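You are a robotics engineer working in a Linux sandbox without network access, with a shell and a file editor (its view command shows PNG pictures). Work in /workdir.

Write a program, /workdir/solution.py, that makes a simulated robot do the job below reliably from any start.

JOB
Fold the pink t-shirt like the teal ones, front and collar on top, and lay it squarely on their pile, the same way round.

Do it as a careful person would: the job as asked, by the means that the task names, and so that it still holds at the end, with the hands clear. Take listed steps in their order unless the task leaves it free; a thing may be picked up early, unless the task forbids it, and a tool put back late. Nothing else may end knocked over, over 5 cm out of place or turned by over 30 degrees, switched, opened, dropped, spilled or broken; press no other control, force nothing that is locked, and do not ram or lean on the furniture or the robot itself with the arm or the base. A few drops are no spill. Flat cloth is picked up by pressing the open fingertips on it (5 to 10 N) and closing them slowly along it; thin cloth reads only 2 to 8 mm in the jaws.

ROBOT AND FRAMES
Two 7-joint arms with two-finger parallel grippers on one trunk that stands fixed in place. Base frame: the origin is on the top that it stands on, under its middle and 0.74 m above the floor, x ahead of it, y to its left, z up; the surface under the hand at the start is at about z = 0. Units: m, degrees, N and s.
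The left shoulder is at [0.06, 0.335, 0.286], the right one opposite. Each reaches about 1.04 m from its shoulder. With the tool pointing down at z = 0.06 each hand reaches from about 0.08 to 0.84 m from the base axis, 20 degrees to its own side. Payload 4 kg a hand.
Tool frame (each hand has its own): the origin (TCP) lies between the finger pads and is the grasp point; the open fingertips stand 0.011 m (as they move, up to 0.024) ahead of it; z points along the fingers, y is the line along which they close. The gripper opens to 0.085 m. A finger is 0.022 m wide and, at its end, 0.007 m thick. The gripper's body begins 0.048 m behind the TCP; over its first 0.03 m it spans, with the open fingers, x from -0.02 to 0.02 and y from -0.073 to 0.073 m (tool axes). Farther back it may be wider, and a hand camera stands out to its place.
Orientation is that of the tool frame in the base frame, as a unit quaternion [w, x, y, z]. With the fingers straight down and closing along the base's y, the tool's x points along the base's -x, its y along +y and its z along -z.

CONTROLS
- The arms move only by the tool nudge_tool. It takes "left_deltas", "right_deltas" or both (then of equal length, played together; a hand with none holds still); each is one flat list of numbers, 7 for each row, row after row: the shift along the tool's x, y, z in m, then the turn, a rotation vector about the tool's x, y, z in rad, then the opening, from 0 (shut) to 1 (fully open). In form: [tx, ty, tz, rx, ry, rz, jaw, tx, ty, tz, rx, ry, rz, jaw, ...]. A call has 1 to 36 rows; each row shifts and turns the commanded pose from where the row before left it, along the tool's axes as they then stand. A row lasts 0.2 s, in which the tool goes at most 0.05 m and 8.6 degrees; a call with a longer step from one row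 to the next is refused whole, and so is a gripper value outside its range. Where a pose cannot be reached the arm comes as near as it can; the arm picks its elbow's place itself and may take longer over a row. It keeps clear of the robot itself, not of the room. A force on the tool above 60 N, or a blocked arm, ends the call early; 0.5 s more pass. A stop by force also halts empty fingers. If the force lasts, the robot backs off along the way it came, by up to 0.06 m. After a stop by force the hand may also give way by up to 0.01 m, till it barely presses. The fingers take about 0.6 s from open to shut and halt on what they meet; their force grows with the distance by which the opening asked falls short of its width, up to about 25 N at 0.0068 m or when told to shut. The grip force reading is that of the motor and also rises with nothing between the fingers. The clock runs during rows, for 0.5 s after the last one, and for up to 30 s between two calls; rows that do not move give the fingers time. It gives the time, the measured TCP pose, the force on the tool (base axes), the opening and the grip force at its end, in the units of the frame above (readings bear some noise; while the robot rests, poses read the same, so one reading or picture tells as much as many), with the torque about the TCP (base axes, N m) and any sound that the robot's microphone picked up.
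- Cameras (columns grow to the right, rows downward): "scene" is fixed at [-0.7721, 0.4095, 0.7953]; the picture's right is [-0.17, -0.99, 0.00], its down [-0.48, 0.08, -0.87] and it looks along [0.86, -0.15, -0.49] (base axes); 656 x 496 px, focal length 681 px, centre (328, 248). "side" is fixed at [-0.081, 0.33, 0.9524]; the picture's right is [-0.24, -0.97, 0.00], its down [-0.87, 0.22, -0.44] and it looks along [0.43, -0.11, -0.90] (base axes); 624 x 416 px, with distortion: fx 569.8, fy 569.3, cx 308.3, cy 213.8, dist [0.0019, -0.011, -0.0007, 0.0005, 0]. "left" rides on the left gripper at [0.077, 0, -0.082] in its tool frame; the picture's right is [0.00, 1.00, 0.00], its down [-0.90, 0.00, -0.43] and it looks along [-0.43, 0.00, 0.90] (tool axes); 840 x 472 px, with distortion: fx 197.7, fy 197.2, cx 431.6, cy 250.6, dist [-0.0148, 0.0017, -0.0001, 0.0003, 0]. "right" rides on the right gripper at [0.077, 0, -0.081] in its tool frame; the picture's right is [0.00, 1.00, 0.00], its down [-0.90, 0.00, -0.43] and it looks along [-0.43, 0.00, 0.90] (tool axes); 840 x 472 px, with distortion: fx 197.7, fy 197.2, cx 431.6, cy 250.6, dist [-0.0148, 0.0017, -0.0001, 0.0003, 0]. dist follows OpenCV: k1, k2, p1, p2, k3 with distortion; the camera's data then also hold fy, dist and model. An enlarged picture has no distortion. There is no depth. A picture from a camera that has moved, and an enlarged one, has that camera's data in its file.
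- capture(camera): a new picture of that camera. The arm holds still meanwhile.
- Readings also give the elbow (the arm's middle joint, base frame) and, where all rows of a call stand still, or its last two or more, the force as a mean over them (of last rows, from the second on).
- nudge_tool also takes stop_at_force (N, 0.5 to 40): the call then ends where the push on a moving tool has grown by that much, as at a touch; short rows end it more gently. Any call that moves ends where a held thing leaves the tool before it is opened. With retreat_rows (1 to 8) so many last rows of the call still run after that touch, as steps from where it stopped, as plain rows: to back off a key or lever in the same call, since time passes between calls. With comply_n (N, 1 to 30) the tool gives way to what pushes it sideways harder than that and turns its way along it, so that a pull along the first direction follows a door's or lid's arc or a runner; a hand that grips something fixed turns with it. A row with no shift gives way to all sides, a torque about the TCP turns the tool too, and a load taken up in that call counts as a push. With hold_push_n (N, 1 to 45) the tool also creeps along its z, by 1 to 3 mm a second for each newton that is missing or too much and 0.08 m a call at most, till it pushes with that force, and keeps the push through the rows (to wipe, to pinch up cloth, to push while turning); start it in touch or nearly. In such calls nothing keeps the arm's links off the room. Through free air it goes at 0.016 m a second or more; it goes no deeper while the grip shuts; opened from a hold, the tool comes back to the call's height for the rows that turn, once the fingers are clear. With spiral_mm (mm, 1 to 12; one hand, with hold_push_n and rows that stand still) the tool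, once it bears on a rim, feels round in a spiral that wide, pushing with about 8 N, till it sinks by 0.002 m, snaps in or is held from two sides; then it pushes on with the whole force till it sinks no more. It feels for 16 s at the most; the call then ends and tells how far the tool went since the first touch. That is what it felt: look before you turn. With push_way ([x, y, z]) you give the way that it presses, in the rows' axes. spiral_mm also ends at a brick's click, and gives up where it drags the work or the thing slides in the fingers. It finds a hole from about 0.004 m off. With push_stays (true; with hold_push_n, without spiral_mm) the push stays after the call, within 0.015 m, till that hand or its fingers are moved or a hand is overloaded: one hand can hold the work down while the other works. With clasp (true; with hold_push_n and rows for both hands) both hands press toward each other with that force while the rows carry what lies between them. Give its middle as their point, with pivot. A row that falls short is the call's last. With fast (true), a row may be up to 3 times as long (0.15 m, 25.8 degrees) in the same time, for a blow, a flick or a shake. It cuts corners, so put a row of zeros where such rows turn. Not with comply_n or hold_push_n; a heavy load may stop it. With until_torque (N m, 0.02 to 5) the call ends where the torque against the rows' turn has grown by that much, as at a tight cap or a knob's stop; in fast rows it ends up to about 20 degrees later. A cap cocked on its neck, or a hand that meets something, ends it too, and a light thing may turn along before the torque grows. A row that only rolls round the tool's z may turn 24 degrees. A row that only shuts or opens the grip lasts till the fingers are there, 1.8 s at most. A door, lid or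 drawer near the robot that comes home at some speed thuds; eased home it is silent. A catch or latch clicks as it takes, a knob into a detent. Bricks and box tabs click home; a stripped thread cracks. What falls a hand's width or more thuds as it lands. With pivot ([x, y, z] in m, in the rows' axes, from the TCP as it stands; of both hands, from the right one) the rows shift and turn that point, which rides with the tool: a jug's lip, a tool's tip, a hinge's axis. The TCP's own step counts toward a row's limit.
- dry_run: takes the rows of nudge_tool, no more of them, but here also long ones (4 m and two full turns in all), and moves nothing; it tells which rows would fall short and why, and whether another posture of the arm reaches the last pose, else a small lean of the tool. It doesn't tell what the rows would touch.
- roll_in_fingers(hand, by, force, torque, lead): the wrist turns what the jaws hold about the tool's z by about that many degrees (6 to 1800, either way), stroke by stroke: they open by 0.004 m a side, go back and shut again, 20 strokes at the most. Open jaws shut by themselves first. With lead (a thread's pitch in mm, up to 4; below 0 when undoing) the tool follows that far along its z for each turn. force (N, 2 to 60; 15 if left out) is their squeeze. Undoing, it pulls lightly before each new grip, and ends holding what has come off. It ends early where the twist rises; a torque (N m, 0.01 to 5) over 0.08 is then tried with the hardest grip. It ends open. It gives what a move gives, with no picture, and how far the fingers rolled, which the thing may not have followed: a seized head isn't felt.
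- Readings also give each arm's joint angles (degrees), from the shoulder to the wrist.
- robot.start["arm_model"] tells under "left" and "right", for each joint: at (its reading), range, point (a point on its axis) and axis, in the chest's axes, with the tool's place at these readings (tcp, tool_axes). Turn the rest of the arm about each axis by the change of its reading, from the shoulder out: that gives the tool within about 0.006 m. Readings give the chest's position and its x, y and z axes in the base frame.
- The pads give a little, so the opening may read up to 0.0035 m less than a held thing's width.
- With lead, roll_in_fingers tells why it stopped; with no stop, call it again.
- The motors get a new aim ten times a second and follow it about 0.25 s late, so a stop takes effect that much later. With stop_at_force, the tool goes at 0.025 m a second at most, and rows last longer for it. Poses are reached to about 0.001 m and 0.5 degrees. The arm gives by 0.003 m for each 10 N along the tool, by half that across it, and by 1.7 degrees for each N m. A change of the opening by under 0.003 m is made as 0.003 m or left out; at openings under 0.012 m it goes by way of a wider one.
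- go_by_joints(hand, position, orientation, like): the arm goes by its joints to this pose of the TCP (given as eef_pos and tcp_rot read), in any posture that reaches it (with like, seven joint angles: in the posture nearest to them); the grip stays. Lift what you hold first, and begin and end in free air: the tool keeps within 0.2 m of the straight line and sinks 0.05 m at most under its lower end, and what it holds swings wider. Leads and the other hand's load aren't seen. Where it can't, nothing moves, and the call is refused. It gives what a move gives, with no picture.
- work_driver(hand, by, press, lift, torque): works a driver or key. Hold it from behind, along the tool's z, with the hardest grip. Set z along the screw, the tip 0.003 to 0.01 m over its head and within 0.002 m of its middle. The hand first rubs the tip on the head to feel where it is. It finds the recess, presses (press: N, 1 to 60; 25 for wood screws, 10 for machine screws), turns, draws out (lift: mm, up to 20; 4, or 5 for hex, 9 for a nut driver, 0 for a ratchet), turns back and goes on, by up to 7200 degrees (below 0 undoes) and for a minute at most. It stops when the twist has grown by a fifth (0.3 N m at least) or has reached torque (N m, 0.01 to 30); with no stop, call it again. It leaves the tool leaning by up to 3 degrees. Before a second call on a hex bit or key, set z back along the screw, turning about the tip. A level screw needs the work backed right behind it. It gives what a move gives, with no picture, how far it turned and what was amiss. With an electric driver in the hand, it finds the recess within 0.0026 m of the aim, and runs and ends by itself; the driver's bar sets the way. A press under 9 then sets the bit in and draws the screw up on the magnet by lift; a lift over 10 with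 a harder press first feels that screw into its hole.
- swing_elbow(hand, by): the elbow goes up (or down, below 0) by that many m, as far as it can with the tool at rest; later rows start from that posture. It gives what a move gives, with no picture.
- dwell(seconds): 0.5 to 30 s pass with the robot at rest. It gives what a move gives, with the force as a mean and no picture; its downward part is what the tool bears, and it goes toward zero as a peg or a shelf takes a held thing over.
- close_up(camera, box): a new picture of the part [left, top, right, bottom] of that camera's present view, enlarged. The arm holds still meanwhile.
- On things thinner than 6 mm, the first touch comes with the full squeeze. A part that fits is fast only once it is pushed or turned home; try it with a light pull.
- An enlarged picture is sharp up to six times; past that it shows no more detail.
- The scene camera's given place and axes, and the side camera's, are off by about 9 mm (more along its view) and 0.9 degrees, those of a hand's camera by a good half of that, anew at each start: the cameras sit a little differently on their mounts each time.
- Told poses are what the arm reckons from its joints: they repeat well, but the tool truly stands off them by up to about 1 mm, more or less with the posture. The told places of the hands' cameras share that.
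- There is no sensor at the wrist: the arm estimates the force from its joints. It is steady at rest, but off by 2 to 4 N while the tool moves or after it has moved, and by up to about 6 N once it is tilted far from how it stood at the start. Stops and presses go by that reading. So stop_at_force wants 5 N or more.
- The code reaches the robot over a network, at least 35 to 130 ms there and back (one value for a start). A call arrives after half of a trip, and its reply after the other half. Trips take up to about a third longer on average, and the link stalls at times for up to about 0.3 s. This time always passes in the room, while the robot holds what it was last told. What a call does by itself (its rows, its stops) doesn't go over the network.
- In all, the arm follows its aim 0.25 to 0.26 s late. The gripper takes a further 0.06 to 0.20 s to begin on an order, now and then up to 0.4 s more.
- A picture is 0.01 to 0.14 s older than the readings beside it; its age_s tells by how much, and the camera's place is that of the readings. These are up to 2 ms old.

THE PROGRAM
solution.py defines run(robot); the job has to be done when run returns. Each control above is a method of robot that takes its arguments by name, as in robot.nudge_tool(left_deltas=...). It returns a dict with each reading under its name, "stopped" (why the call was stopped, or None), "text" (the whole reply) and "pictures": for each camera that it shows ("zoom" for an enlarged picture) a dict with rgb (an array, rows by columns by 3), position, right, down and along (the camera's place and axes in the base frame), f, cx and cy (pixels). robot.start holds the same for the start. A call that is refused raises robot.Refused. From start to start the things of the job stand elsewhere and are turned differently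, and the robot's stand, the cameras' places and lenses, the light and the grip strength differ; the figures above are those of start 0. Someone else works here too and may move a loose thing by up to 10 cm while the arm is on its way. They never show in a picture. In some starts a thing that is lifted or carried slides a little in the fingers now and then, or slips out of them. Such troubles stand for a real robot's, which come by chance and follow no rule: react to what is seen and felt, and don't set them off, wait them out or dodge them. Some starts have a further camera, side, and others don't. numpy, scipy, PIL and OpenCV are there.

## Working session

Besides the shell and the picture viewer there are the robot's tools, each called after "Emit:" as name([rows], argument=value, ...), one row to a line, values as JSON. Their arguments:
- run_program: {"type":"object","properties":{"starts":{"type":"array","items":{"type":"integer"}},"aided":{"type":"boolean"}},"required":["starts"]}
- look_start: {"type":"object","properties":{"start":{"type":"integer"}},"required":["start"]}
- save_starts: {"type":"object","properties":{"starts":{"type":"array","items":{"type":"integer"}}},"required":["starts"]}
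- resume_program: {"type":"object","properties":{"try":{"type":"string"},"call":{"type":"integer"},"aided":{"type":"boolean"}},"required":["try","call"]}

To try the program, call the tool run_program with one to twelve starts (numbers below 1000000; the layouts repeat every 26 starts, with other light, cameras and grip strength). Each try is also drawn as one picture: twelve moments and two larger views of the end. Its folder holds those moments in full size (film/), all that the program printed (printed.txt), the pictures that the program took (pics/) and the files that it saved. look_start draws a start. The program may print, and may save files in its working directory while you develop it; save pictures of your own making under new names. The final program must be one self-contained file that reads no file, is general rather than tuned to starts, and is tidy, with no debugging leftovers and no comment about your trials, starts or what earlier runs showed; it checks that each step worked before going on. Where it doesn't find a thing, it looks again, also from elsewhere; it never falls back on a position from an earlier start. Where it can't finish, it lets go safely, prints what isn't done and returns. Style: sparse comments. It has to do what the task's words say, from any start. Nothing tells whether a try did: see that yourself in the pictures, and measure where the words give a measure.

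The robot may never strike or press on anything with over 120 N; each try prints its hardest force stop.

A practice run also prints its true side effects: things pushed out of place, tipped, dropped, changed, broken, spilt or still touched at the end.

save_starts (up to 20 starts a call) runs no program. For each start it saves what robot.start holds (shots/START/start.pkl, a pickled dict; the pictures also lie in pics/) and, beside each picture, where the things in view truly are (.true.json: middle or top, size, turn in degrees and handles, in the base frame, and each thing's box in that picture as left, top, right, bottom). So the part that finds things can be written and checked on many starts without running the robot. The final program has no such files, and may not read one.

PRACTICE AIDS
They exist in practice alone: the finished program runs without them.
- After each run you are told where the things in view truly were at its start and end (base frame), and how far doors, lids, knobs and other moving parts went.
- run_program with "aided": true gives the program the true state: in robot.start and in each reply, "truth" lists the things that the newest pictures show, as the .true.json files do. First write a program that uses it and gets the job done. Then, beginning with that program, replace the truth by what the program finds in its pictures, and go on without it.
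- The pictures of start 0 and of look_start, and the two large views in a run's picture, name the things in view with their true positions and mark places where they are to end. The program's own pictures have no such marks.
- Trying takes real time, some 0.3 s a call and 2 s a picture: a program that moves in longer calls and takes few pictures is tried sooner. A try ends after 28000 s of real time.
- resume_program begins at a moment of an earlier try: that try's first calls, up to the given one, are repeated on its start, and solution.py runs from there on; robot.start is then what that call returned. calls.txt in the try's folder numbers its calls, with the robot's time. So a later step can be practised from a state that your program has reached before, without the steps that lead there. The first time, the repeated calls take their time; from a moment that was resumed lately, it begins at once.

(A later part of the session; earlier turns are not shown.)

Emit:
run_program(starts=[220,221,222,223,224,225,226,227,228,229,230,243])

```text
start 220: the program ran to its end; ended at 215 s after 67 calls; force stops 0; side effects: none; picture: runs/020_start220/film.png
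truly, at the start (base frame, m): pink t-shirt middle [0.177, 0.084, 0.028], its own corners (two of the hem, then the upper outer ends) [[0.114, 0.101, 0.002], [0.144, 0.014, 0.002], [0.175, -0.013, 0.001], [0.131, 0.165, 0.001]], the middle of its top edge [0.277, 0.065, 0.002], 21% lying open
truly, at the end (base frame, m): pink t-shirt middle [0.256, -0.309, 0.054], its own corners (two of the hem, then the upper outer ends) [[0.356, -0.28, 0.043], [0.341, -0.317, 0.043], [0.256, -0.289, 0.049], [0.293, -0.343, 0.054]], the middle of its top edge [0.373, -0.312, 0.049], 28% lying open; folded teal t-shirt middle [0.263, -0.307, 0.031], turned -92.0 degrees; folded teal t-shirt middle [0.273, -0.306, 0.01], turned -95.0 degrees
truly, parts that move: pink mailer right inner wall turns from 90 (shut) to 0 (open) degrees: 0 at the start, 0 to 0 on the way, 0 at the end; pink mailer right front ear turns from 90 (shut) to 0 (open) degrees: -0 at the start, -0 to -0 on the way, -0 at the end; pink mailer right wall top turns from 90 (shut) to 0 (open) degrees: 0 at the start, 0 to 0 on the way, 0 at the end; pink mailer right outer wall turns from 90 (shut) to 0 (open) degrees: -0 at the start, -0 to -0 on the way, -0 at the end
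The pink shirt lies folded on the teal pile.

start 221: the program ran to its end; ended at 206 s after 66 calls; force stops 0; side effects: none; picture: runs/020_start221/film.png
truly, at the start (base frame, m): pink t-shirt middle [0.274, -0.031, 0.028], its own corners (two of the hem, then the upper outer ends) [[0.339, -0.039, 0.002], [0.298, 0.043, 0.002], [0.264, 0.065, 0.001], [0.33, -0.106, 0.001]], the middle of its top edge [0.172, -0.025, 0.002], 20% lying open; folded teal t-shirt middle [0.3, 0.326, 0.031], turned 76.0 degrees; folded teal t-shirt middle [0.29, 0.326, 0.01], turned 73.0 degrees
truly, at the end (base frame, m): pink t-shirt middle [0.307, 0.32, 0.053], its own corners (two of the hem, then the upper outer ends) [[0.221, 0.342, 0.043], [0.221, 0.363, 0.043], [0.288, 0.289, 0.055], [0.288, 0.358, 0.042]], the middle of its top edge [0.198, 0.355, 0.043], 29% lying open; folded teal t-shirt middle [0.3, 0.326, 0.031], turned 76.0 degrees; folded teal t-shirt middle [0.29, 0.326, 0.01], turned 73.0 degrees
The pink shirt lies folded on the teal pile.

start 222: the program ran to its end; ended at 487 s after 148 calls; force stops 0; side effects: none; picture: runs/020_start222/film.png
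truly, at the start (base frame, m): pink t-shirt middle [0.226, -0.008, 0.028], its own corners (two of the hem, then the upper outer ends) [[0.282, -0.041, 0.002], [0.276, 0.051, 0.002], [0.253, 0.085, 0.001], [0.248, -0.098, 0.001]], the middle of its top edge [0.134, 0.037, 0.002], 20% lying open; folded teal t-shirt middle [0.296, 0.271, 0.031], turned 104.0 degrees; folded teal t-shirt middle [0.286, 0.259, 0.01], turned 101.0 degrees
truly, at the end (base frame, m): pink t-shirt middle [0.31, 0.272, 0.054], its own corners (two of the hem, then the upper outer ends) [[0.228, 0.25, 0.043], [0.21, 0.279, 0.043], [0.292, 0.242, 0.059], [0.294, 0.295, 0.043]], the middle of its top edge [0.201, 0.24, 0.043], 29% lying open; folded teal t-shirt middle [0.296, 0.271, 0.031], turned 103.0 degrees; folded teal t-shirt middle [0.286, 0.259, 0.01], turned 101.0 degrees
truly, parts that move: pink mailer right inner wall turns from 90 (shut) to 0 (open) degrees: 0 at the start, 0 to 0 on the way, 0 at the end
The pink shirt lies folded on the teal pile.

start 223: the program ran to its end; ended at 352 s after 111 calls; force stops 0; side effects: none; picture: runs/020_start223/film.png
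truly, at the start (base frame, m): pink t-shirt middle [0.294, -0.267, 0.028], its own corners (two of the hem, then the upper outer ends) [[0.359, -0.261, 0.002], [0.3, -0.19, 0.002], [0.262, -0.176, 0.001], [0.365, -0.328, 0.001]], the middle of its top edge [0.193, -0.285, 0.002], 20% lying open; folded teal t-shirt middle [0.237, 0.06, 0.031], turned 65.0 degrees; folded teal t-shirt middle [0.228, 0.055, 0.01], turned 63.0 degrees
truly, at the end (base frame, m): pink t-shirt middle [0.241, 0.055, 0.054], its own corners (two of the hem, then the upper outer ends) [[0.157, 0.088, 0.043], [0.172, 0.134, 0.043], [0.215, 0.037, 0.054], [0.23, 0.094, 0.042]], the middle of its top edge [0.139, 0.101, 0.043], 29% lying open; folded teal t-shirt middle [0.237, 0.06, 0.031], turned 66.0 degrees; folded teal t-shirt middle [0.228, 0.055, 0.01], turned 63.0 degrees
The pink shirt lies folded on the teal pile.

start 224: the program ran to its end; ended at 355 s after 114 calls; force stops 0; side effects: none; picture: runs/020_start224/film.png
truly, at the start (base frame, m): pink t-shirt middle [0.248, -0.128, 0.028], its own corners (two of the hem, then the upper outer ends) [[0.313, -0.14, 0.002], [0.276, -0.056, 0.002], [0.243, -0.032, 0.001], [0.3, -0.206, 0.001]], the middle of its top edge [0.147, -0.117, 0.002], 20% lying open; folded teal t-shirt middle [0.295, 0.147, 0.031], turned 90.0 degrees; folded teal t-shirt middle [0.285, 0.144, 0.01], turned 88.0 degrees
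truly, at the end (base frame, m): pink t-shirt middle [0.305, 0.15, 0.055], its own corners (two of the hem, then the upper outer ends) [[0.225, 0.166, 0.043], [0.198, 0.185, 0.043], [0.287, 0.11, 0.054], [0.292, 0.147, 0.047]], the middle of its top edge [0.192, 0.144, 0.046], 26% lying open; folded teal t-shirt middle [0.295, 0.147, 0.031], turned 90.0 degrees; folded teal t-shirt middle [0.285, 0.144, 0.01], turned 88.0 degrees
truly, parts that move: pink mailer right inner wall turns from 90 (shut) to 0 (open) degrees: 0 at the start, 0 to 0 on the way, 0 at the end
The pink shirt lies folded on the teal pile.

start 225: the program ran to its end; ended at 219 s after 66 calls; force stops 0; side effects: none; picture: runs/020_start225/film.png
truly, at the start (base frame, m): pink t-shirt middle [0.277, -0.004, 0.028], its own corners (two of the hem, then the upper outer ends) [[0.337, -0.031, 0.002], [0.321, 0.06, 0.002], [0.294, 0.091, 0.001], [0.31, -0.092, 0.001]], the middle of its top edge [0.181, 0.03, 0.002], 20% lying open; folded teal t-shirt middle [0.339, 0.327, 0.031], turned 107.0 degrees; folded teal t-shirt middle [0.33, 0.316, 0.01], turned 104.0 degrees
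truly, at the end (base frame, m): pink t-shirt middle [0.351, 0.33, 0.054], its own corners (two of the hem, then the upper outer ends) [[0.266, 0.298, 0.043], [0.271, 0.352, 0.05], [0.326, 0.287, 0.055], [0.333, 0.347, 0.043]], the middle of its top edge [0.249, 0.292, 0.046], 28% lying open; folded teal t-shirt middle [0.339, 0.327, 0.031], turned 107.0 degrees; folded teal t-shirt middle [0.33, 0.316, 0.01], turned 104.0 degrees
truly, parts that move: pink mailer right inner wall turns from 90 (shut) to 0 (open) degrees: 0 at the start, 0 to 0 on the way, 0 at the end
The pink shirt lies folded on the teal pile.

start 226: the program ran to its end; ended at 196 s after 64 calls; force stops 0; side effects: none; picture: runs/020_start226/film.png
truly, at the start (base frame, m): pink t-shirt middle [0.24, 0.249, 0.028], its own corners (two of the hem, then the upper outer ends) [[0.175, 0.258, 0.002], [0.214, 0.176, 0.002], [0.248, 0.153, 0.001], [0.185, 0.325, 0.001]], the middle of its top edge [0.341, 0.241, 0.002], 21% lying open; folded teal t-shirt middle [0.255, -0.118, 0.031], turned -110.0 degrees; folded teal t-shirt middle [0.264, -0.115, 0.01], turned -113.0 degrees
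truly, at the end (base frame, m): pink t-shirt middle [0.251, -0.118, 0.054], its own corners (two of the hem, then the upper outer ends) [[0.364, -0.127, 0.043], [0.326, -0.154, 0.043], [0.274, -0.095, 0.045], [0.263, -0.168, 0.052]], the middle of its top edge [0.357, -0.152, 0.046], 28% lying open; folded teal t-shirt middle [0.255, -0.118, 0.031], turned -110.0 degrees; folded teal t-shirt middle [0.264, -0.115, 0.01], turned -113.0 degrees
truly, parts that move: pink mailer right inner wall turns from 90 (shut) to 0 (open) degrees: 0 at the start, 0 to 0 on the way, 0 at the end; pink mailer right wall top turns from 90 (shut) to 0 (open) degrees: 0 at the start, 0 to 0 on the way, 0 at the end; pink mailer right outer wall turns from 90 (shut) to 0 (open) degrees: -0 at the start, -0 to -0 on the way, -0 at the end; pink mailer right front ear turns from 90 (shut) to 0 (open) degrees: -0 at the start, -0 to -0 on the way, -0 at the end; pink mailer right back ear turns from 90 (shut) to 0 (open) degrees: 0 at the start, 0 to 0 on the way, 0 at the end
The pink shirt lies folded on the teal pile.

start 227: the program ran to its end; ended at 331 s after 104 calls; force stops 0; side effects: none; picture: runs/020_start227/film.png
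truly, at the start (base frame, m): pink t-shirt middle [0.23, -0.076, 0.028], its own corners (two of the hem, then the upper outer ends) [[0.295, -0.067, 0.002], [0.234, 0.002, 0.002], [0.194, 0.014, 0.001], [0.303, -0.133, 0.001]], the middle of its top edge [0.13, -0.097, 0.002], 21% lying open; folded teal t-shirt middle [0.323, 0.303, 0.031], turned 79.0 degrees; folded teal t-shirt middle [0.313, 0.305, 0.01], turned 76.0 degrees
truly, at the end (base frame, m): pink t-shirt middle [0.332, 0.305, 0.055], its own corners (two of the hem, then the upper outer ends) [[0.243, 0.318, 0.043], [0.238, 0.352, 0.043], [0.296, 0.266, 0.056], [0.32, 0.332, 0.042]], the middle of its top edge [0.222, 0.321, 0.044], 27% lying open; folded teal t-shirt middle [0.323, 0.303, 0.031], turned 79.0 degrees; folded teal t-shirt middle [0.313, 0.305, 0.01], turned 76.0 degrees
truly, parts that move: pink mailer right inner wall turns from 90 (shut) to 0 (open) degrees: 0 at the start, 0 to 0 on the way, 0 at the end
The pink shirt lies folded on the teal pile.

start 228: the program ran to its end; ended at 449 s after 132 calls; force stops 0; side effects: none; picture: runs/020_start228/film.png
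truly, at the start (base frame, m): pink t-shirt middle [0.238, 0.168, 0.028], its own corners (two of the hem, then the upper outer ends) [[0.173, 0.18, 0.002], [0.21, 0.096, 0.002], [0.243, 0.072, 0.001], [0.186, 0.246, 0.001]], the middle of its top edge [0.339, 0.157, 0.002], 21% lying open; folded teal t-shirt middle [0.217, -0.105, 0.031], turned -69.0 degrees; folded teal t-shirt middle [0.225, -0.096, 0.01], turned -71.0 degrees; wrapped brownie middle [0.705, 0.1, 0.014], turned -90.0 degrees
truly, at the end (base frame, m): pink t-shirt middle [0.21, -0.106, 0.055], its own corners (two of the hem, then the upper outer ends) [[0.288, -0.061, 0.043], [0.286, -0.107, 0.05], [0.227, -0.056, 0.051], [0.246, -0.136, 0.043]], the middle of its top edge [0.323, -0.066, 0.05], 28% lying open; folded teal t-shirt middle [0.217, -0.105, 0.031], turned -69.0 degrees; folded teal t-shirt middle [0.225, -0.096, 0.01], turned -71.0 degrees
truly, parts that move: pink mailer right inner wall turns from 90 (shut) to 0 (open) degrees: 0 at the start, 0 to 0 on the way, 0 at the end; pink mailer right wall top turns from 90 (shut) to 0 (open) degrees: 0 at the start, 0 to 0 on the way, 0 at the end; pink mailer right front ear turns from 90 (shut) to 0 (open) degrees: -0 at the start, -0 to -0 on the way, -0 at the end
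The pink shirt lies folded on the teal pile.

start 229: the program ran to its end; ended at 204 s after 65 calls; force stops 0; side effects: none; picture: runs/020_start229/film.png
truly, at the start (base frame, m): pink t-shirt middle [0.24, -0.059, 0.028], its own corners (two of the hem, then the upper outer ends) [[0.303, -0.076, 0.002], [0.274, 0.011, 0.002], [0.243, 0.038, 0.001], [0.285, -0.141, 0.001]], the middle of its top edge [0.14, -0.04, 0.002], 21% lying open
truly, at the end (base frame, m): pink t-shirt middle [0.325, 0.368, 0.055], its own corners (two of the hem, then the upper outer ends) [[0.235, 0.301, 0.043], [0.228, 0.352, 0.043], [0.328, 0.341, 0.042], [0.277, 0.399, 0.051]], the middle of its top edge [0.225, 0.32, 0.047], 27% lying open; folded teal t-shirt middle [0.319, 0.365, 0.031], turned 115.0 degrees; folded teal t-shirt middle [0.312, 0.358, 0.01], turned 112.0 degrees
truly, parts that move: pink mailer right inner wall turns from 90 (shut) to 0 (open) degrees: 0 at the start, 0 to 0 on the way, 0 at the end
The pink shirt lies folded on the teal pile.

start 230: the program ran to its end; ended at 1124 s after 351 calls; force stops 0; side effects: none; picture: runs/020_start230/film.png
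truly, at the start (base frame, m): pink t-shirt middle [0.25, -0.195, 0.028], its own corners (two of the hem, then the upper outer ends) [[0.315, -0.204, 0.002], [0.275, -0.122, 0.002], [0.241, -0.099, 0.001], [0.305, -0.271, 0.001]], the middle of its top edge [0.148, -0.188, 0.002], 21% lying open; folded teal t-shirt middle [0.26, 0.065, 0.031], turned 122.0 degrees; folded teal t-shirt middle [0.255, 0.06, 0.01], turned 120.0 degrees
truly, at the end (base frame, m): pink t-shirt middle [0.276, 0.076, 0.055], its own corners (two of the hem, then the upper outer ends) [[0.207, -0.001, 0.05], [0.187, 0.056, 0.043], [0.255, 0.052, 0.043], [0.23, 0.088, 0.058]], the middle of its top edge [0.195, 0.009, 0.051], 29% lying open; folded teal t-shirt middle [0.273, 0.084, 0.031], turned 125.0 degrees; folded teal t-shirt middle [0.268, 0.078, 0.01], turned 122.0 degrees
The pink shirt lies folded on the teal pile.

start 243: the program ran to its end; ended at 210 s after 67 calls; force stops 0; side effects: none; picture: runs/020_start243/film.png
truly, at the start (base frame, m): pink t-shirt middle [0.317, -0.294, 0.028], its own corners (two of the hem, then the upper outer ends) [[0.379, -0.314, 0.002], [0.354, -0.226, 0.002], [0.324, -0.197, 0.001], [0.358, -0.377, 0.001]], the middle of its top edge [0.218, -0.269, 0.002], 21% lying open; folded teal t-shirt middle [0.238, 0.083, 0.031], turned 66.0 degrees; folded teal t-shirt middle [0.229, 0.078, 0.01], turned 64.0 degrees
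truly, at the end (base frame, m): pink t-shirt middle [0.245, 0.078, 0.057], its own corners (two of the hem, then the upper outer ends) [[0.161, 0.112, 0.043], [0.17, 0.143, 0.05], [0.216, 0.056, 0.062], [0.234, 0.097, 0.043]], the middle of its top edge [0.143, 0.119, 0.047], 28% lying open; folded teal t-shirt middle [0.238, 0.083, 0.031], turned 66.0 degrees; folded teal t-shirt middle [0.229, 0.078, 0.01], turned 64.0 degrees
The pink shirt lies folded on the teal pile.
```

```bash
cd /workdir; cp final.py tmp/final_020.py; cat tmp/fin3.py; python3 tmp/fin3.py 020
```

```text
# fin3.py RUN : every state on the pile, from the program's own pictures
import sys; argv=sys.argv; sys.argv=['x']
exec(open('/workdir/tmp/replay.py').read())
ims=[]
for D in sorted(glob.glob(f'/workdir/runs/{argv[1]}_start*')):
    if len(argv)>2 and D.split('start')[-1] not in argv[2:]: continue
    n=0
    for job,tag,c in cases(D):
        n+=1
        if not c.floor: continue
        l=np.dstack(np.meshgrid(np.linspace(-0.16,0.16,400),np.linspace(0.16,-0.16,400))); xy=place(l,job.pile)
        v=min(c.views,key=lambda v:dist(v.eye[:2],job.pile[:2])); u,w=v.pixels(np.dstack([xy,xy[...,0]*0+0.06])); im=cv2.remap(v.rgb[...,::-1].copy(),u,w,1)
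        cv2.polylines(im,[np.int32((FOLDED*[1,-1]+0.16)*1250)],True,(0,255,255)); ims.append(label(im,D.split('start')[1]+f' after {n-1} lays'))
        fr=Front(c); cells=local(c.cells,job.pile); worst=next(t for t in np.arange(0,9,0.02) if not flaws(c,fr,job.pile,t))
        print(D[-3:],tag,n-1,'lays; size',np.ptp(cells,axis=0).round(3),'edges',(np.r_[cells.min(0),cells.max(0)]-np.r_[-PILE_SIZE/2,PILE_SIZE/2]).round(3),'worst share',round(worst,2),flaws(c,fr,job.pile,worst-0.021),flush=True)
sheet(ims,4)
220 091_zoom 4 lays; size [0.194 0.234] edges [0.001 0.001 0.007 0.006] worst share 0.6 ['its collar is not in the middle of the collar end']
221 088_zoom 4 lays; size [0.191 0.228] edges [-0.005 -0.001 -0.003 -0.002] worst share 0.4 ['it is not square']
222 085_zoom 4 lays; size [0.17  0.225] edges [ 0.015  0.003 -0.004 -0.002] worst share 0.8 ['it is not the size of the others']
222 182_zoom 10 lays; size [0.193 0.226] edges [-0.003 -0.007  0.001 -0.011] worst share 0.46 ['its edges are off those of the pile']
223 142_zoom 9 lays; size [0.192 0.23 ] edges [-0.003  0.    -0.     0.001] worst share 0.44 ['it is not square']
224 145_zoom 8 lays; size [0.176 0.227] edges [ 0.011 -0.001 -0.002 -0.003] worst share 0.54 ['it is not the size of the others']
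225 088_zoom 4 lays; size [0.191 0.225] edges [-0.003 -0.008 -0.001 -0.012] worst share 0.56 ['it is not square']
226 085_zoom 4 lays; size [0.19  0.225] edges [0.001 0.005 0.002 0.001] worst share 0.4 ['it is not square']
227 132_zoom 7 lays; size [0.191 0.227] edges [-0.002 -0.003 -0.    -0.005] worst share 0.64 ['it is not square']
228 166_zoom 9 lays; size [0.189 0.235] edges [ 0.001 -0.005  0.     0.001] worst share 0.52 ['it is not square']
229 086_zoom 4 lays; size [0.188 0.226] edges [ 0.004  0.001  0.002 -0.002] worst share 0.58 ['it is not square']
230 115_zoom 7 lays; size [0.201 0.235] edges [-0.002 -0.012  0.01  -0.006] worst share 0.96 ['a part sticks out']
230 403_zoom 32 lays; size [0.207 0.225] edges [-0.011  0.006  0.007  0.002] worst share 0.76 ['it is not the size of the others']
243 091_zoom 4 lays; size [0.183 0.223] edges [-0.001 -0.003 -0.007 -0.009] worst share 0.6 ['it is not square']
```

View /workdir/tmp/m.jpg

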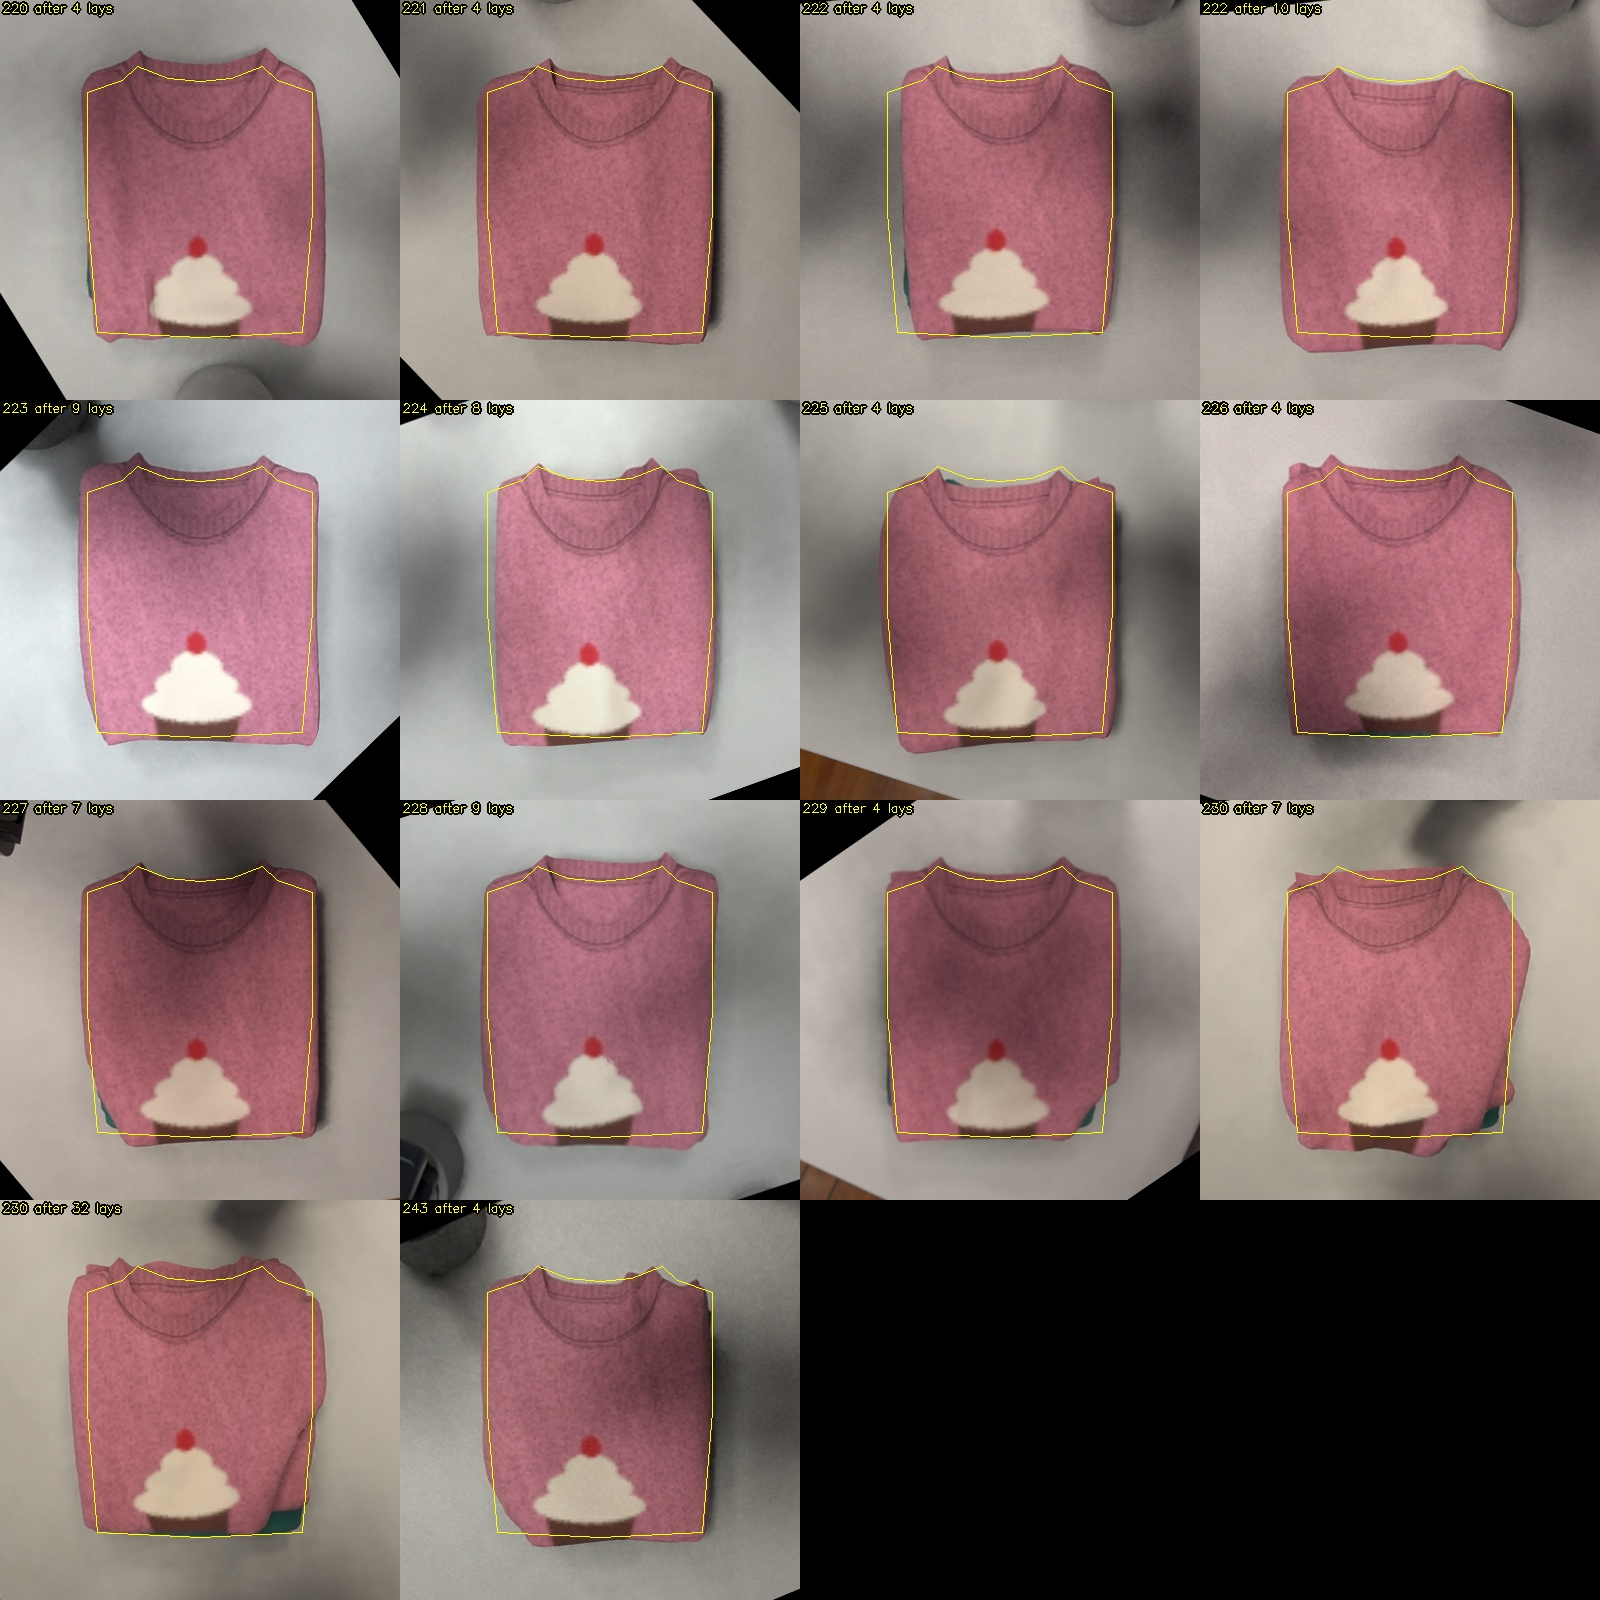

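```bash
cd /workdir; cat tmp/tale2.py; python3 tmp/tale2.py 020 0.003 7 230; cp tmp/m.jpg tmp/m230.jpg; python3 tmp/replay.py 020 230 2>&1 | cut -c1-260
```

```text
# tale2.py RUN step cols starts : the states as seen in the program's own pictures
exec(open('/workdir/tmp/lib.py').read())
def states(D):
    fs=sorted(glob.glob(D+'/pics/*.png')); fs=[f for f in fs if not os.path.basename(f).startswith('000')]; out=[]; edges=None; pairs=[]
    for a,b in zip(fs[::2],fs[1::2]):
        V=[View(pic(a),'left',FIX),View(pic(b),'right',FIX)]
        if edges is None: edges=find_table(V)[0]
        out.append((os.path.basename(a)[:-4],V,edges))
    return out
if __name__=='__main__':
  ims=[]; step=float(sys.argv[2]); room=Grid((0.2,0),1.0,0.005); cols=int(sys.argv[3])
  for s in sys.argv[4:]:
    for tag,V,edges in states(f'/workdir/runs/{sys.argv[1]}_start{s}')[2:]:
        share,_=votes(V,room,0.015,is_pink); m=largest(opened((share>0.6)&(margin(edges,room.xy)>0),1))
        v0=V[0]; aim=v0.eye[:2]-v0.axes[:2,2]*v0.eye[2]/v0.axes[2,2]
        c=room.xy[m].mean(0) if m.sum()>100 else aim; g=Grid(c,0.3,step)
        v=max(V,key=lambda v:v.above(g.xy,0.004)[3].mean())
        ims.append(label(show(colour(v,g,0.004)),f'{s} {tag}'))
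    ims+=[ims[0]*0]*(-len(ims)%cols)
  sheet(ims,cols)
015_zoom score 0.29 cover 0.21 x [-0.02 -0.01  0.  ] seams [0. 0.] sh 0.50 print 0 0.000 | ends:17/0.0 e0.05 f0.00
033_zoom score 0.53 cover 0.41 x [ 0.1  -0.02 -0.01] seams [0. 1.] sh 0.00 print 0 0.000 | side:25/0.5 e-0.03 f-0.01
051_zoom score 0.83 cover 0.94 x [-0.02 -0.01 -0.04] seams [1.  0.7] sh 1.00 print 0 0.000 | side:22/0.1 e-0.03 f-0.01
068_zoom score 1.01 cover 0.96 x [ 0.04 -0.03  0.01] seams [1. 1.] sh 1.00 print 471 0.015 | half:14/0.0 e0.09 f0.02
070_left score 0.90 cover 0.96 x [ 0.03 -0.05  0.01] seams [1. 1.] sh 1.00 print 421 0.016 | half:14/0.0 e0.09 f0.02
075_zoom score 0.99 cover 0.96 x [ 0.04 -0.04  0.01] seams [1. 1.] sh 1.00 print 470 0.016 | side:32/0.2 e-0.04 f0.01
090_zoom score 0.44 cover 0.46 x [-0.13 -0.01  0.  ] seams [0.7 0.3] sh 0.00 print 0 0.000 | HALF good=True sh=[0.195 0.194] len=0.219 skew=0.01 cr=0.00000 w=[-0.155  0.161] pile:10/1.2 e0.27 f-0.08
115_zoom score 0.36 cover 0.29 x [ 0.01 -0.01 -0.  ] seams [0.8 0. ] sh 0.00 print 169 0.080 | ['a part sticks out', 'it is not square'] ends:19/0.7 e0.05 f0.00
133_zoom score 0.41 cover 0.43 x [-0.08 -0.06 -0.01] seams [0.3 0.9] sh 0.00 print 424 0.053 | ends:20/0.1 e0.05 f0.00
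148_zoom score 0.47 cover 0.32 x [-0.04 -0.01 -0.  ] seams [0. 0.] sh 1.00 print 0 0.000 | ends:23/0.2 e0.03 f-0.00
164_zoom score 0.41 cover 0.31 x [ 0.18  0.05 -0.  ] seams [0.5 0. ] sh 0.00 print 0 0.000 | ends:23/1.8 e0.05 f0.00
177_zoom score 0.53 cover 0.48 x [-0.11  0.01 -0.01] seams [0.6 0.1] sh 0.00 print 457 0.007 | hem:33/0.2 e-0.01 f0.01
179_left score 0.55 cover 0.47 x [-0.11  0.01 -0.01] seams [0.6 0.1] sh 0.00 print 421 0.008 | hem:33/0.1 e-0.01 f0.01
183_zoom score 0.52 cover 0.48 x [-0.11  0.02 -0.01] seams [0.4 0.1] sh 0.00 print 425 0.009 | ends:17/0.0 e0.05 f0.00
198_zoom score 0.33 cover 0.39 x [-0.04 -0.01 -0.02] seams [0. 1.] sh 0.25 print 11 0.118 | ends:19/0.6 e0.05 f0.00
211_zoom score 0.53 cover 0.76 x [-0.03 -0.01 -0.04] seams [1. 0.] sh 0.83 print 0 0.000 | shoulders:20/0.0 e-0.01 f0.01
226_zoom score 0.61 cover 0.72 x [-0.06  0.02 -0.06] seams [0.9 1. ] sh 0.00 print 452 0.047 | side:33/0.6 e0.00 f0.01
228_left score 0.52 cover 0.71 x [-0.03  0.01 -0.06] seams [0.7 0.5] sh 0.50 print 402 0.030 | side:33/0.7 e0.00 f0.01
232_zoom score 0.64 cover 0.73 x [-0.05  0.02 -0.06] seams [0.9 1. ] sh 0.00 print 461 0.048 | ends:19/0.0 e0.05 f0.01
246_zoom score 0.60 cover 0.57 x [ 0.08 -0.05 -0.03] seams [1. 0.] sh 0.00 print 0 0.000 | ends:19/0.0 e0.05 f0.01
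259_zoom score 0.82 cover 0.90 x [ 0.19 -0.09 -0.  ] seams [1.  0.6] sh 0.50 print 496 0.011 | side:32/0.1 e-0.02 f0.01
273_zoom score 0.84 cover 0.92 x [ 0.06 -0.04 -0.02] seams [0.7 1. ] sh 1.00 print 512 0.018 | shoulders:32/0.2 e-0.06 f0.02
275_left score 0.82 cover 0.92 x [ 0.07 -0.05 -0.03] seams [0.7 1. ] sh 1.00 print 445 0.018 | shoulders:32/0.2 e-0.06 f0.02
280_zoom score 0.77 cover 0.90 x [ 0.06 -0.03 -0.01] seams [0.6 1. ] sh 1.00 print 487 0.016 | ends:20/0.0 e0.05 f0.01
293_zoom score 1.23 cover 0.95 x [-0.03 -0.03 -0.02] seams [1. 1.] sh 1.00 print 518 0.013 | half:14/0.0 e0.09 f0.02
305_zoom score 0.57 cover 0.55 x [ 0.05  0.01 -0.  ] seams [0.4 0.3] sh 1.00 print 286 0.007 | HALF good=False sh=[0.21  0.211] len=0.231 skew=-0.00 cr=0.00000 w=[-0.167  0.156] ends:19/0.0 e0.05 f0.01
318_zoom score 1.02 cover 0.74 x [-0.04 -0.01  0.01] seams [1. 1.] sh 0.00 print 0 0.000 | hem:24/0.0 e0.01 f-0.01
331_zoom score 1.34 cover 0.96 x [ 0.05  0.   -0.07] seams [1. 1.] sh 1.00 print 474 0.015 | half:14/0.0 e0.09 f0.02
344_zoom score 0.41 cover 0.47 x [-0.16  0.06  0.  ] seams [0.6 0.3] sh 0.00 print 0 0.000 | HALF good=False sh=[0.191 0.19 ] len=0.220 skew=0.01 cr=0.00000 w=[-0.168  0.155] ends:19/0.0 e0.05 f0.01
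357_zoom score 0.94 cover 0.77 x [-0.04 -0.    0.01] seams [1. 1.] sh 0.00 print 0 0.000 | hem:24/0.0 e0.01 f-0.01
369_zoom score 1.36 cover 0.93 x [ 0.05 -0.03 -0.06] seams [1. 1.] sh 1.00 print 476 0.009 | half:14/0.0 e0.09 f0.02
382_zoom score 0.43 cover 0.52 x [ 0.05  0.02 -0.01] seams [0.3 0.3] sh 0.67 print 0 0.000 | HALF good=True sh=[0.2   0.198] len=0.219 skew=0.01 cr=0.00000 w=[-0.165  0.157] pile:11/1.1 e0.27 f-0.08
403_zoom score 0.33 cover 0.29 x [-0.02 -0.   -0.  ] seams [0.9 0. ] sh 0.00 print 17 0.052 | [] ends:19/0.3 e0.05 f0.00
```

View /workdir/tmp/m230.jpg

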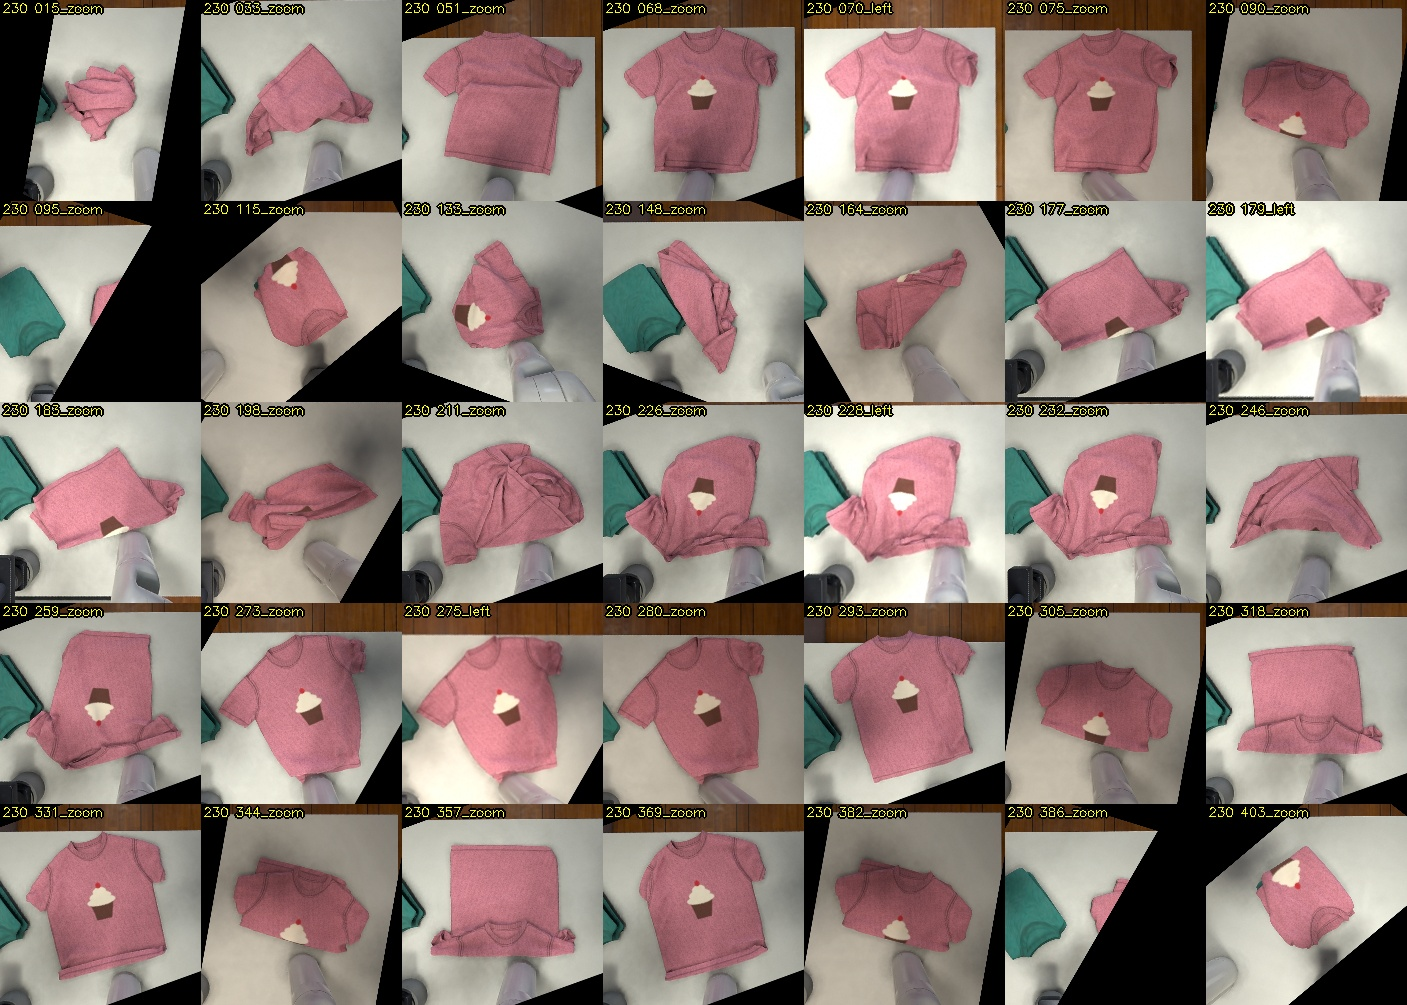

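View /workdir/runs/020_start230/film.png

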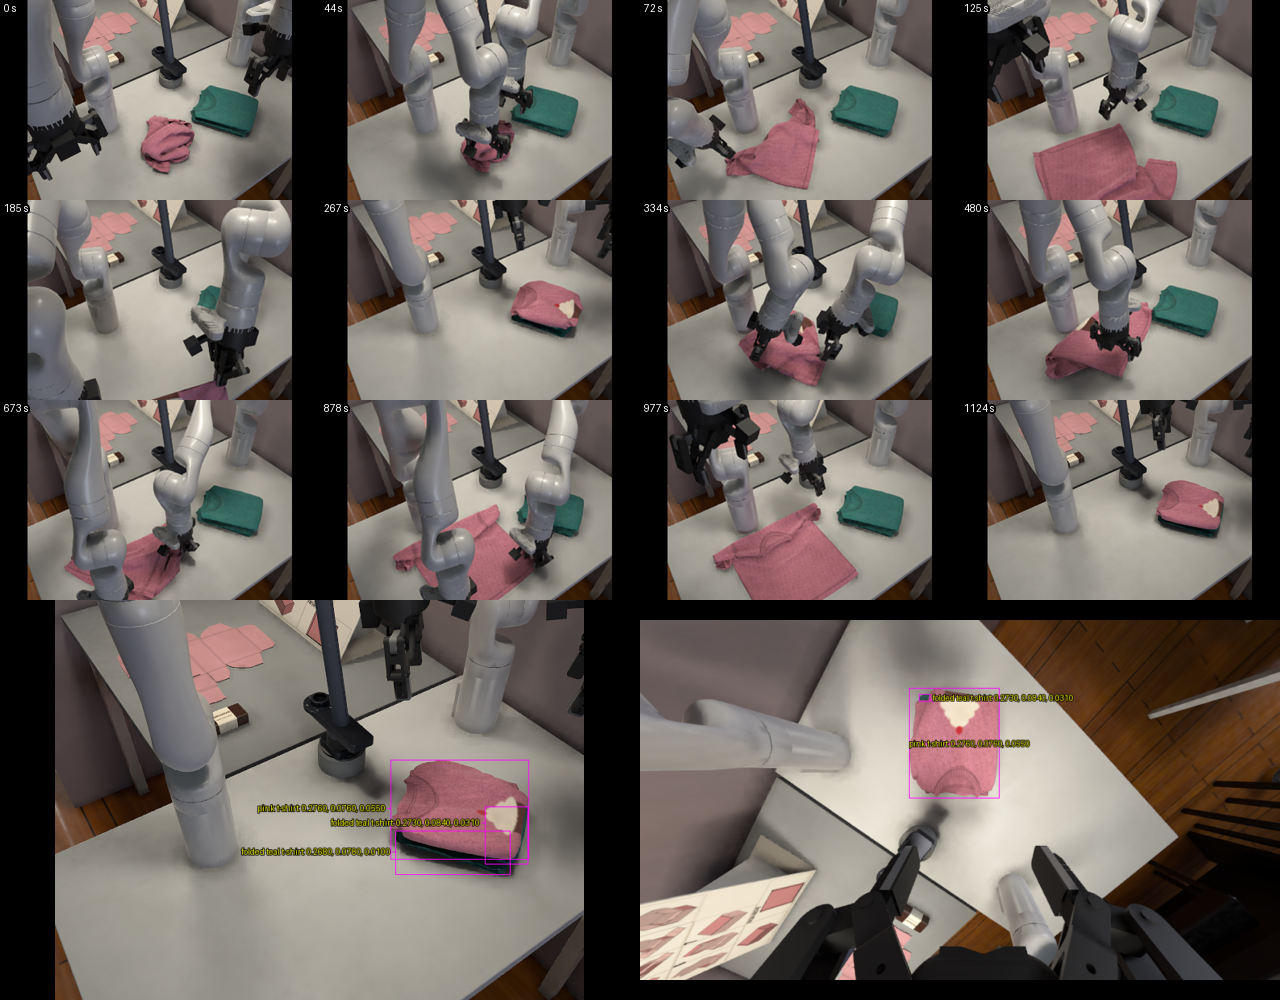

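```bash
cd /workdir; ls runs/020_start230; sed -n '85,103p' runs/020_start230/calls.txt | cut -c1-300; tail -25 runs/020_start230/calls.txt | cut -c1-300
```

```text
calls.txt
film
film.png
pics
printed.txt
solution.py
85 262.8 s go_by_joints
86 266.7 s go_by_joints
87 266.8 s close_up
88 266.8 s close_up
89 281.4 s go_by_joints
90 283.9 s go_by_joints
91 285.1 s nudge_tool
92 287.4 s nudge_tool
93 289.9 s nudge_tool
94 297.3 s nudge_tool
95 301.4 s nudge_tool
96 302.9 s nudge_tool
97 303.6 s nudge_tool
98 308.8 s nudge_tool
99 311.6 s nudge_tool
100 315.5 s go_by_joints
101 318.6 s go_by_joints
102 318.6 s close_up
103 318.7 s close_up
327 1050.5 s nudge_tool
328 1053.1 s go_by_joints
329 1056.0 s go_by_joints
330 1056.1 s close_up
331 1056.2 s close_up
332 1060.0 s go_by_joints
333 1064.1 s go_by_joints
334 1064.2 s close_up
335 1064.2 s close_up
336 1075.0 s go_by_joints
337 1080.2 s go_by_joints
338 1085.4 s go_by_joints
339 1087.0 s nudge_tool
340 1094.4 s nudge_tool
341 1095.5 s nudge_tool
342 1096.3 s nudge_tool
343 1103.4 s nudge_tool
344 1109.5 s nudge_tool
345 1110.2 s nudge_tool
346 1115.6 s nudge_tool
347 1118.7 s nudge_tool
348 1120.5 s go_by_joints
349 1123.7 s go_by_joints
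350 1123.7 s close_up
351 1123.8 s close_up
```

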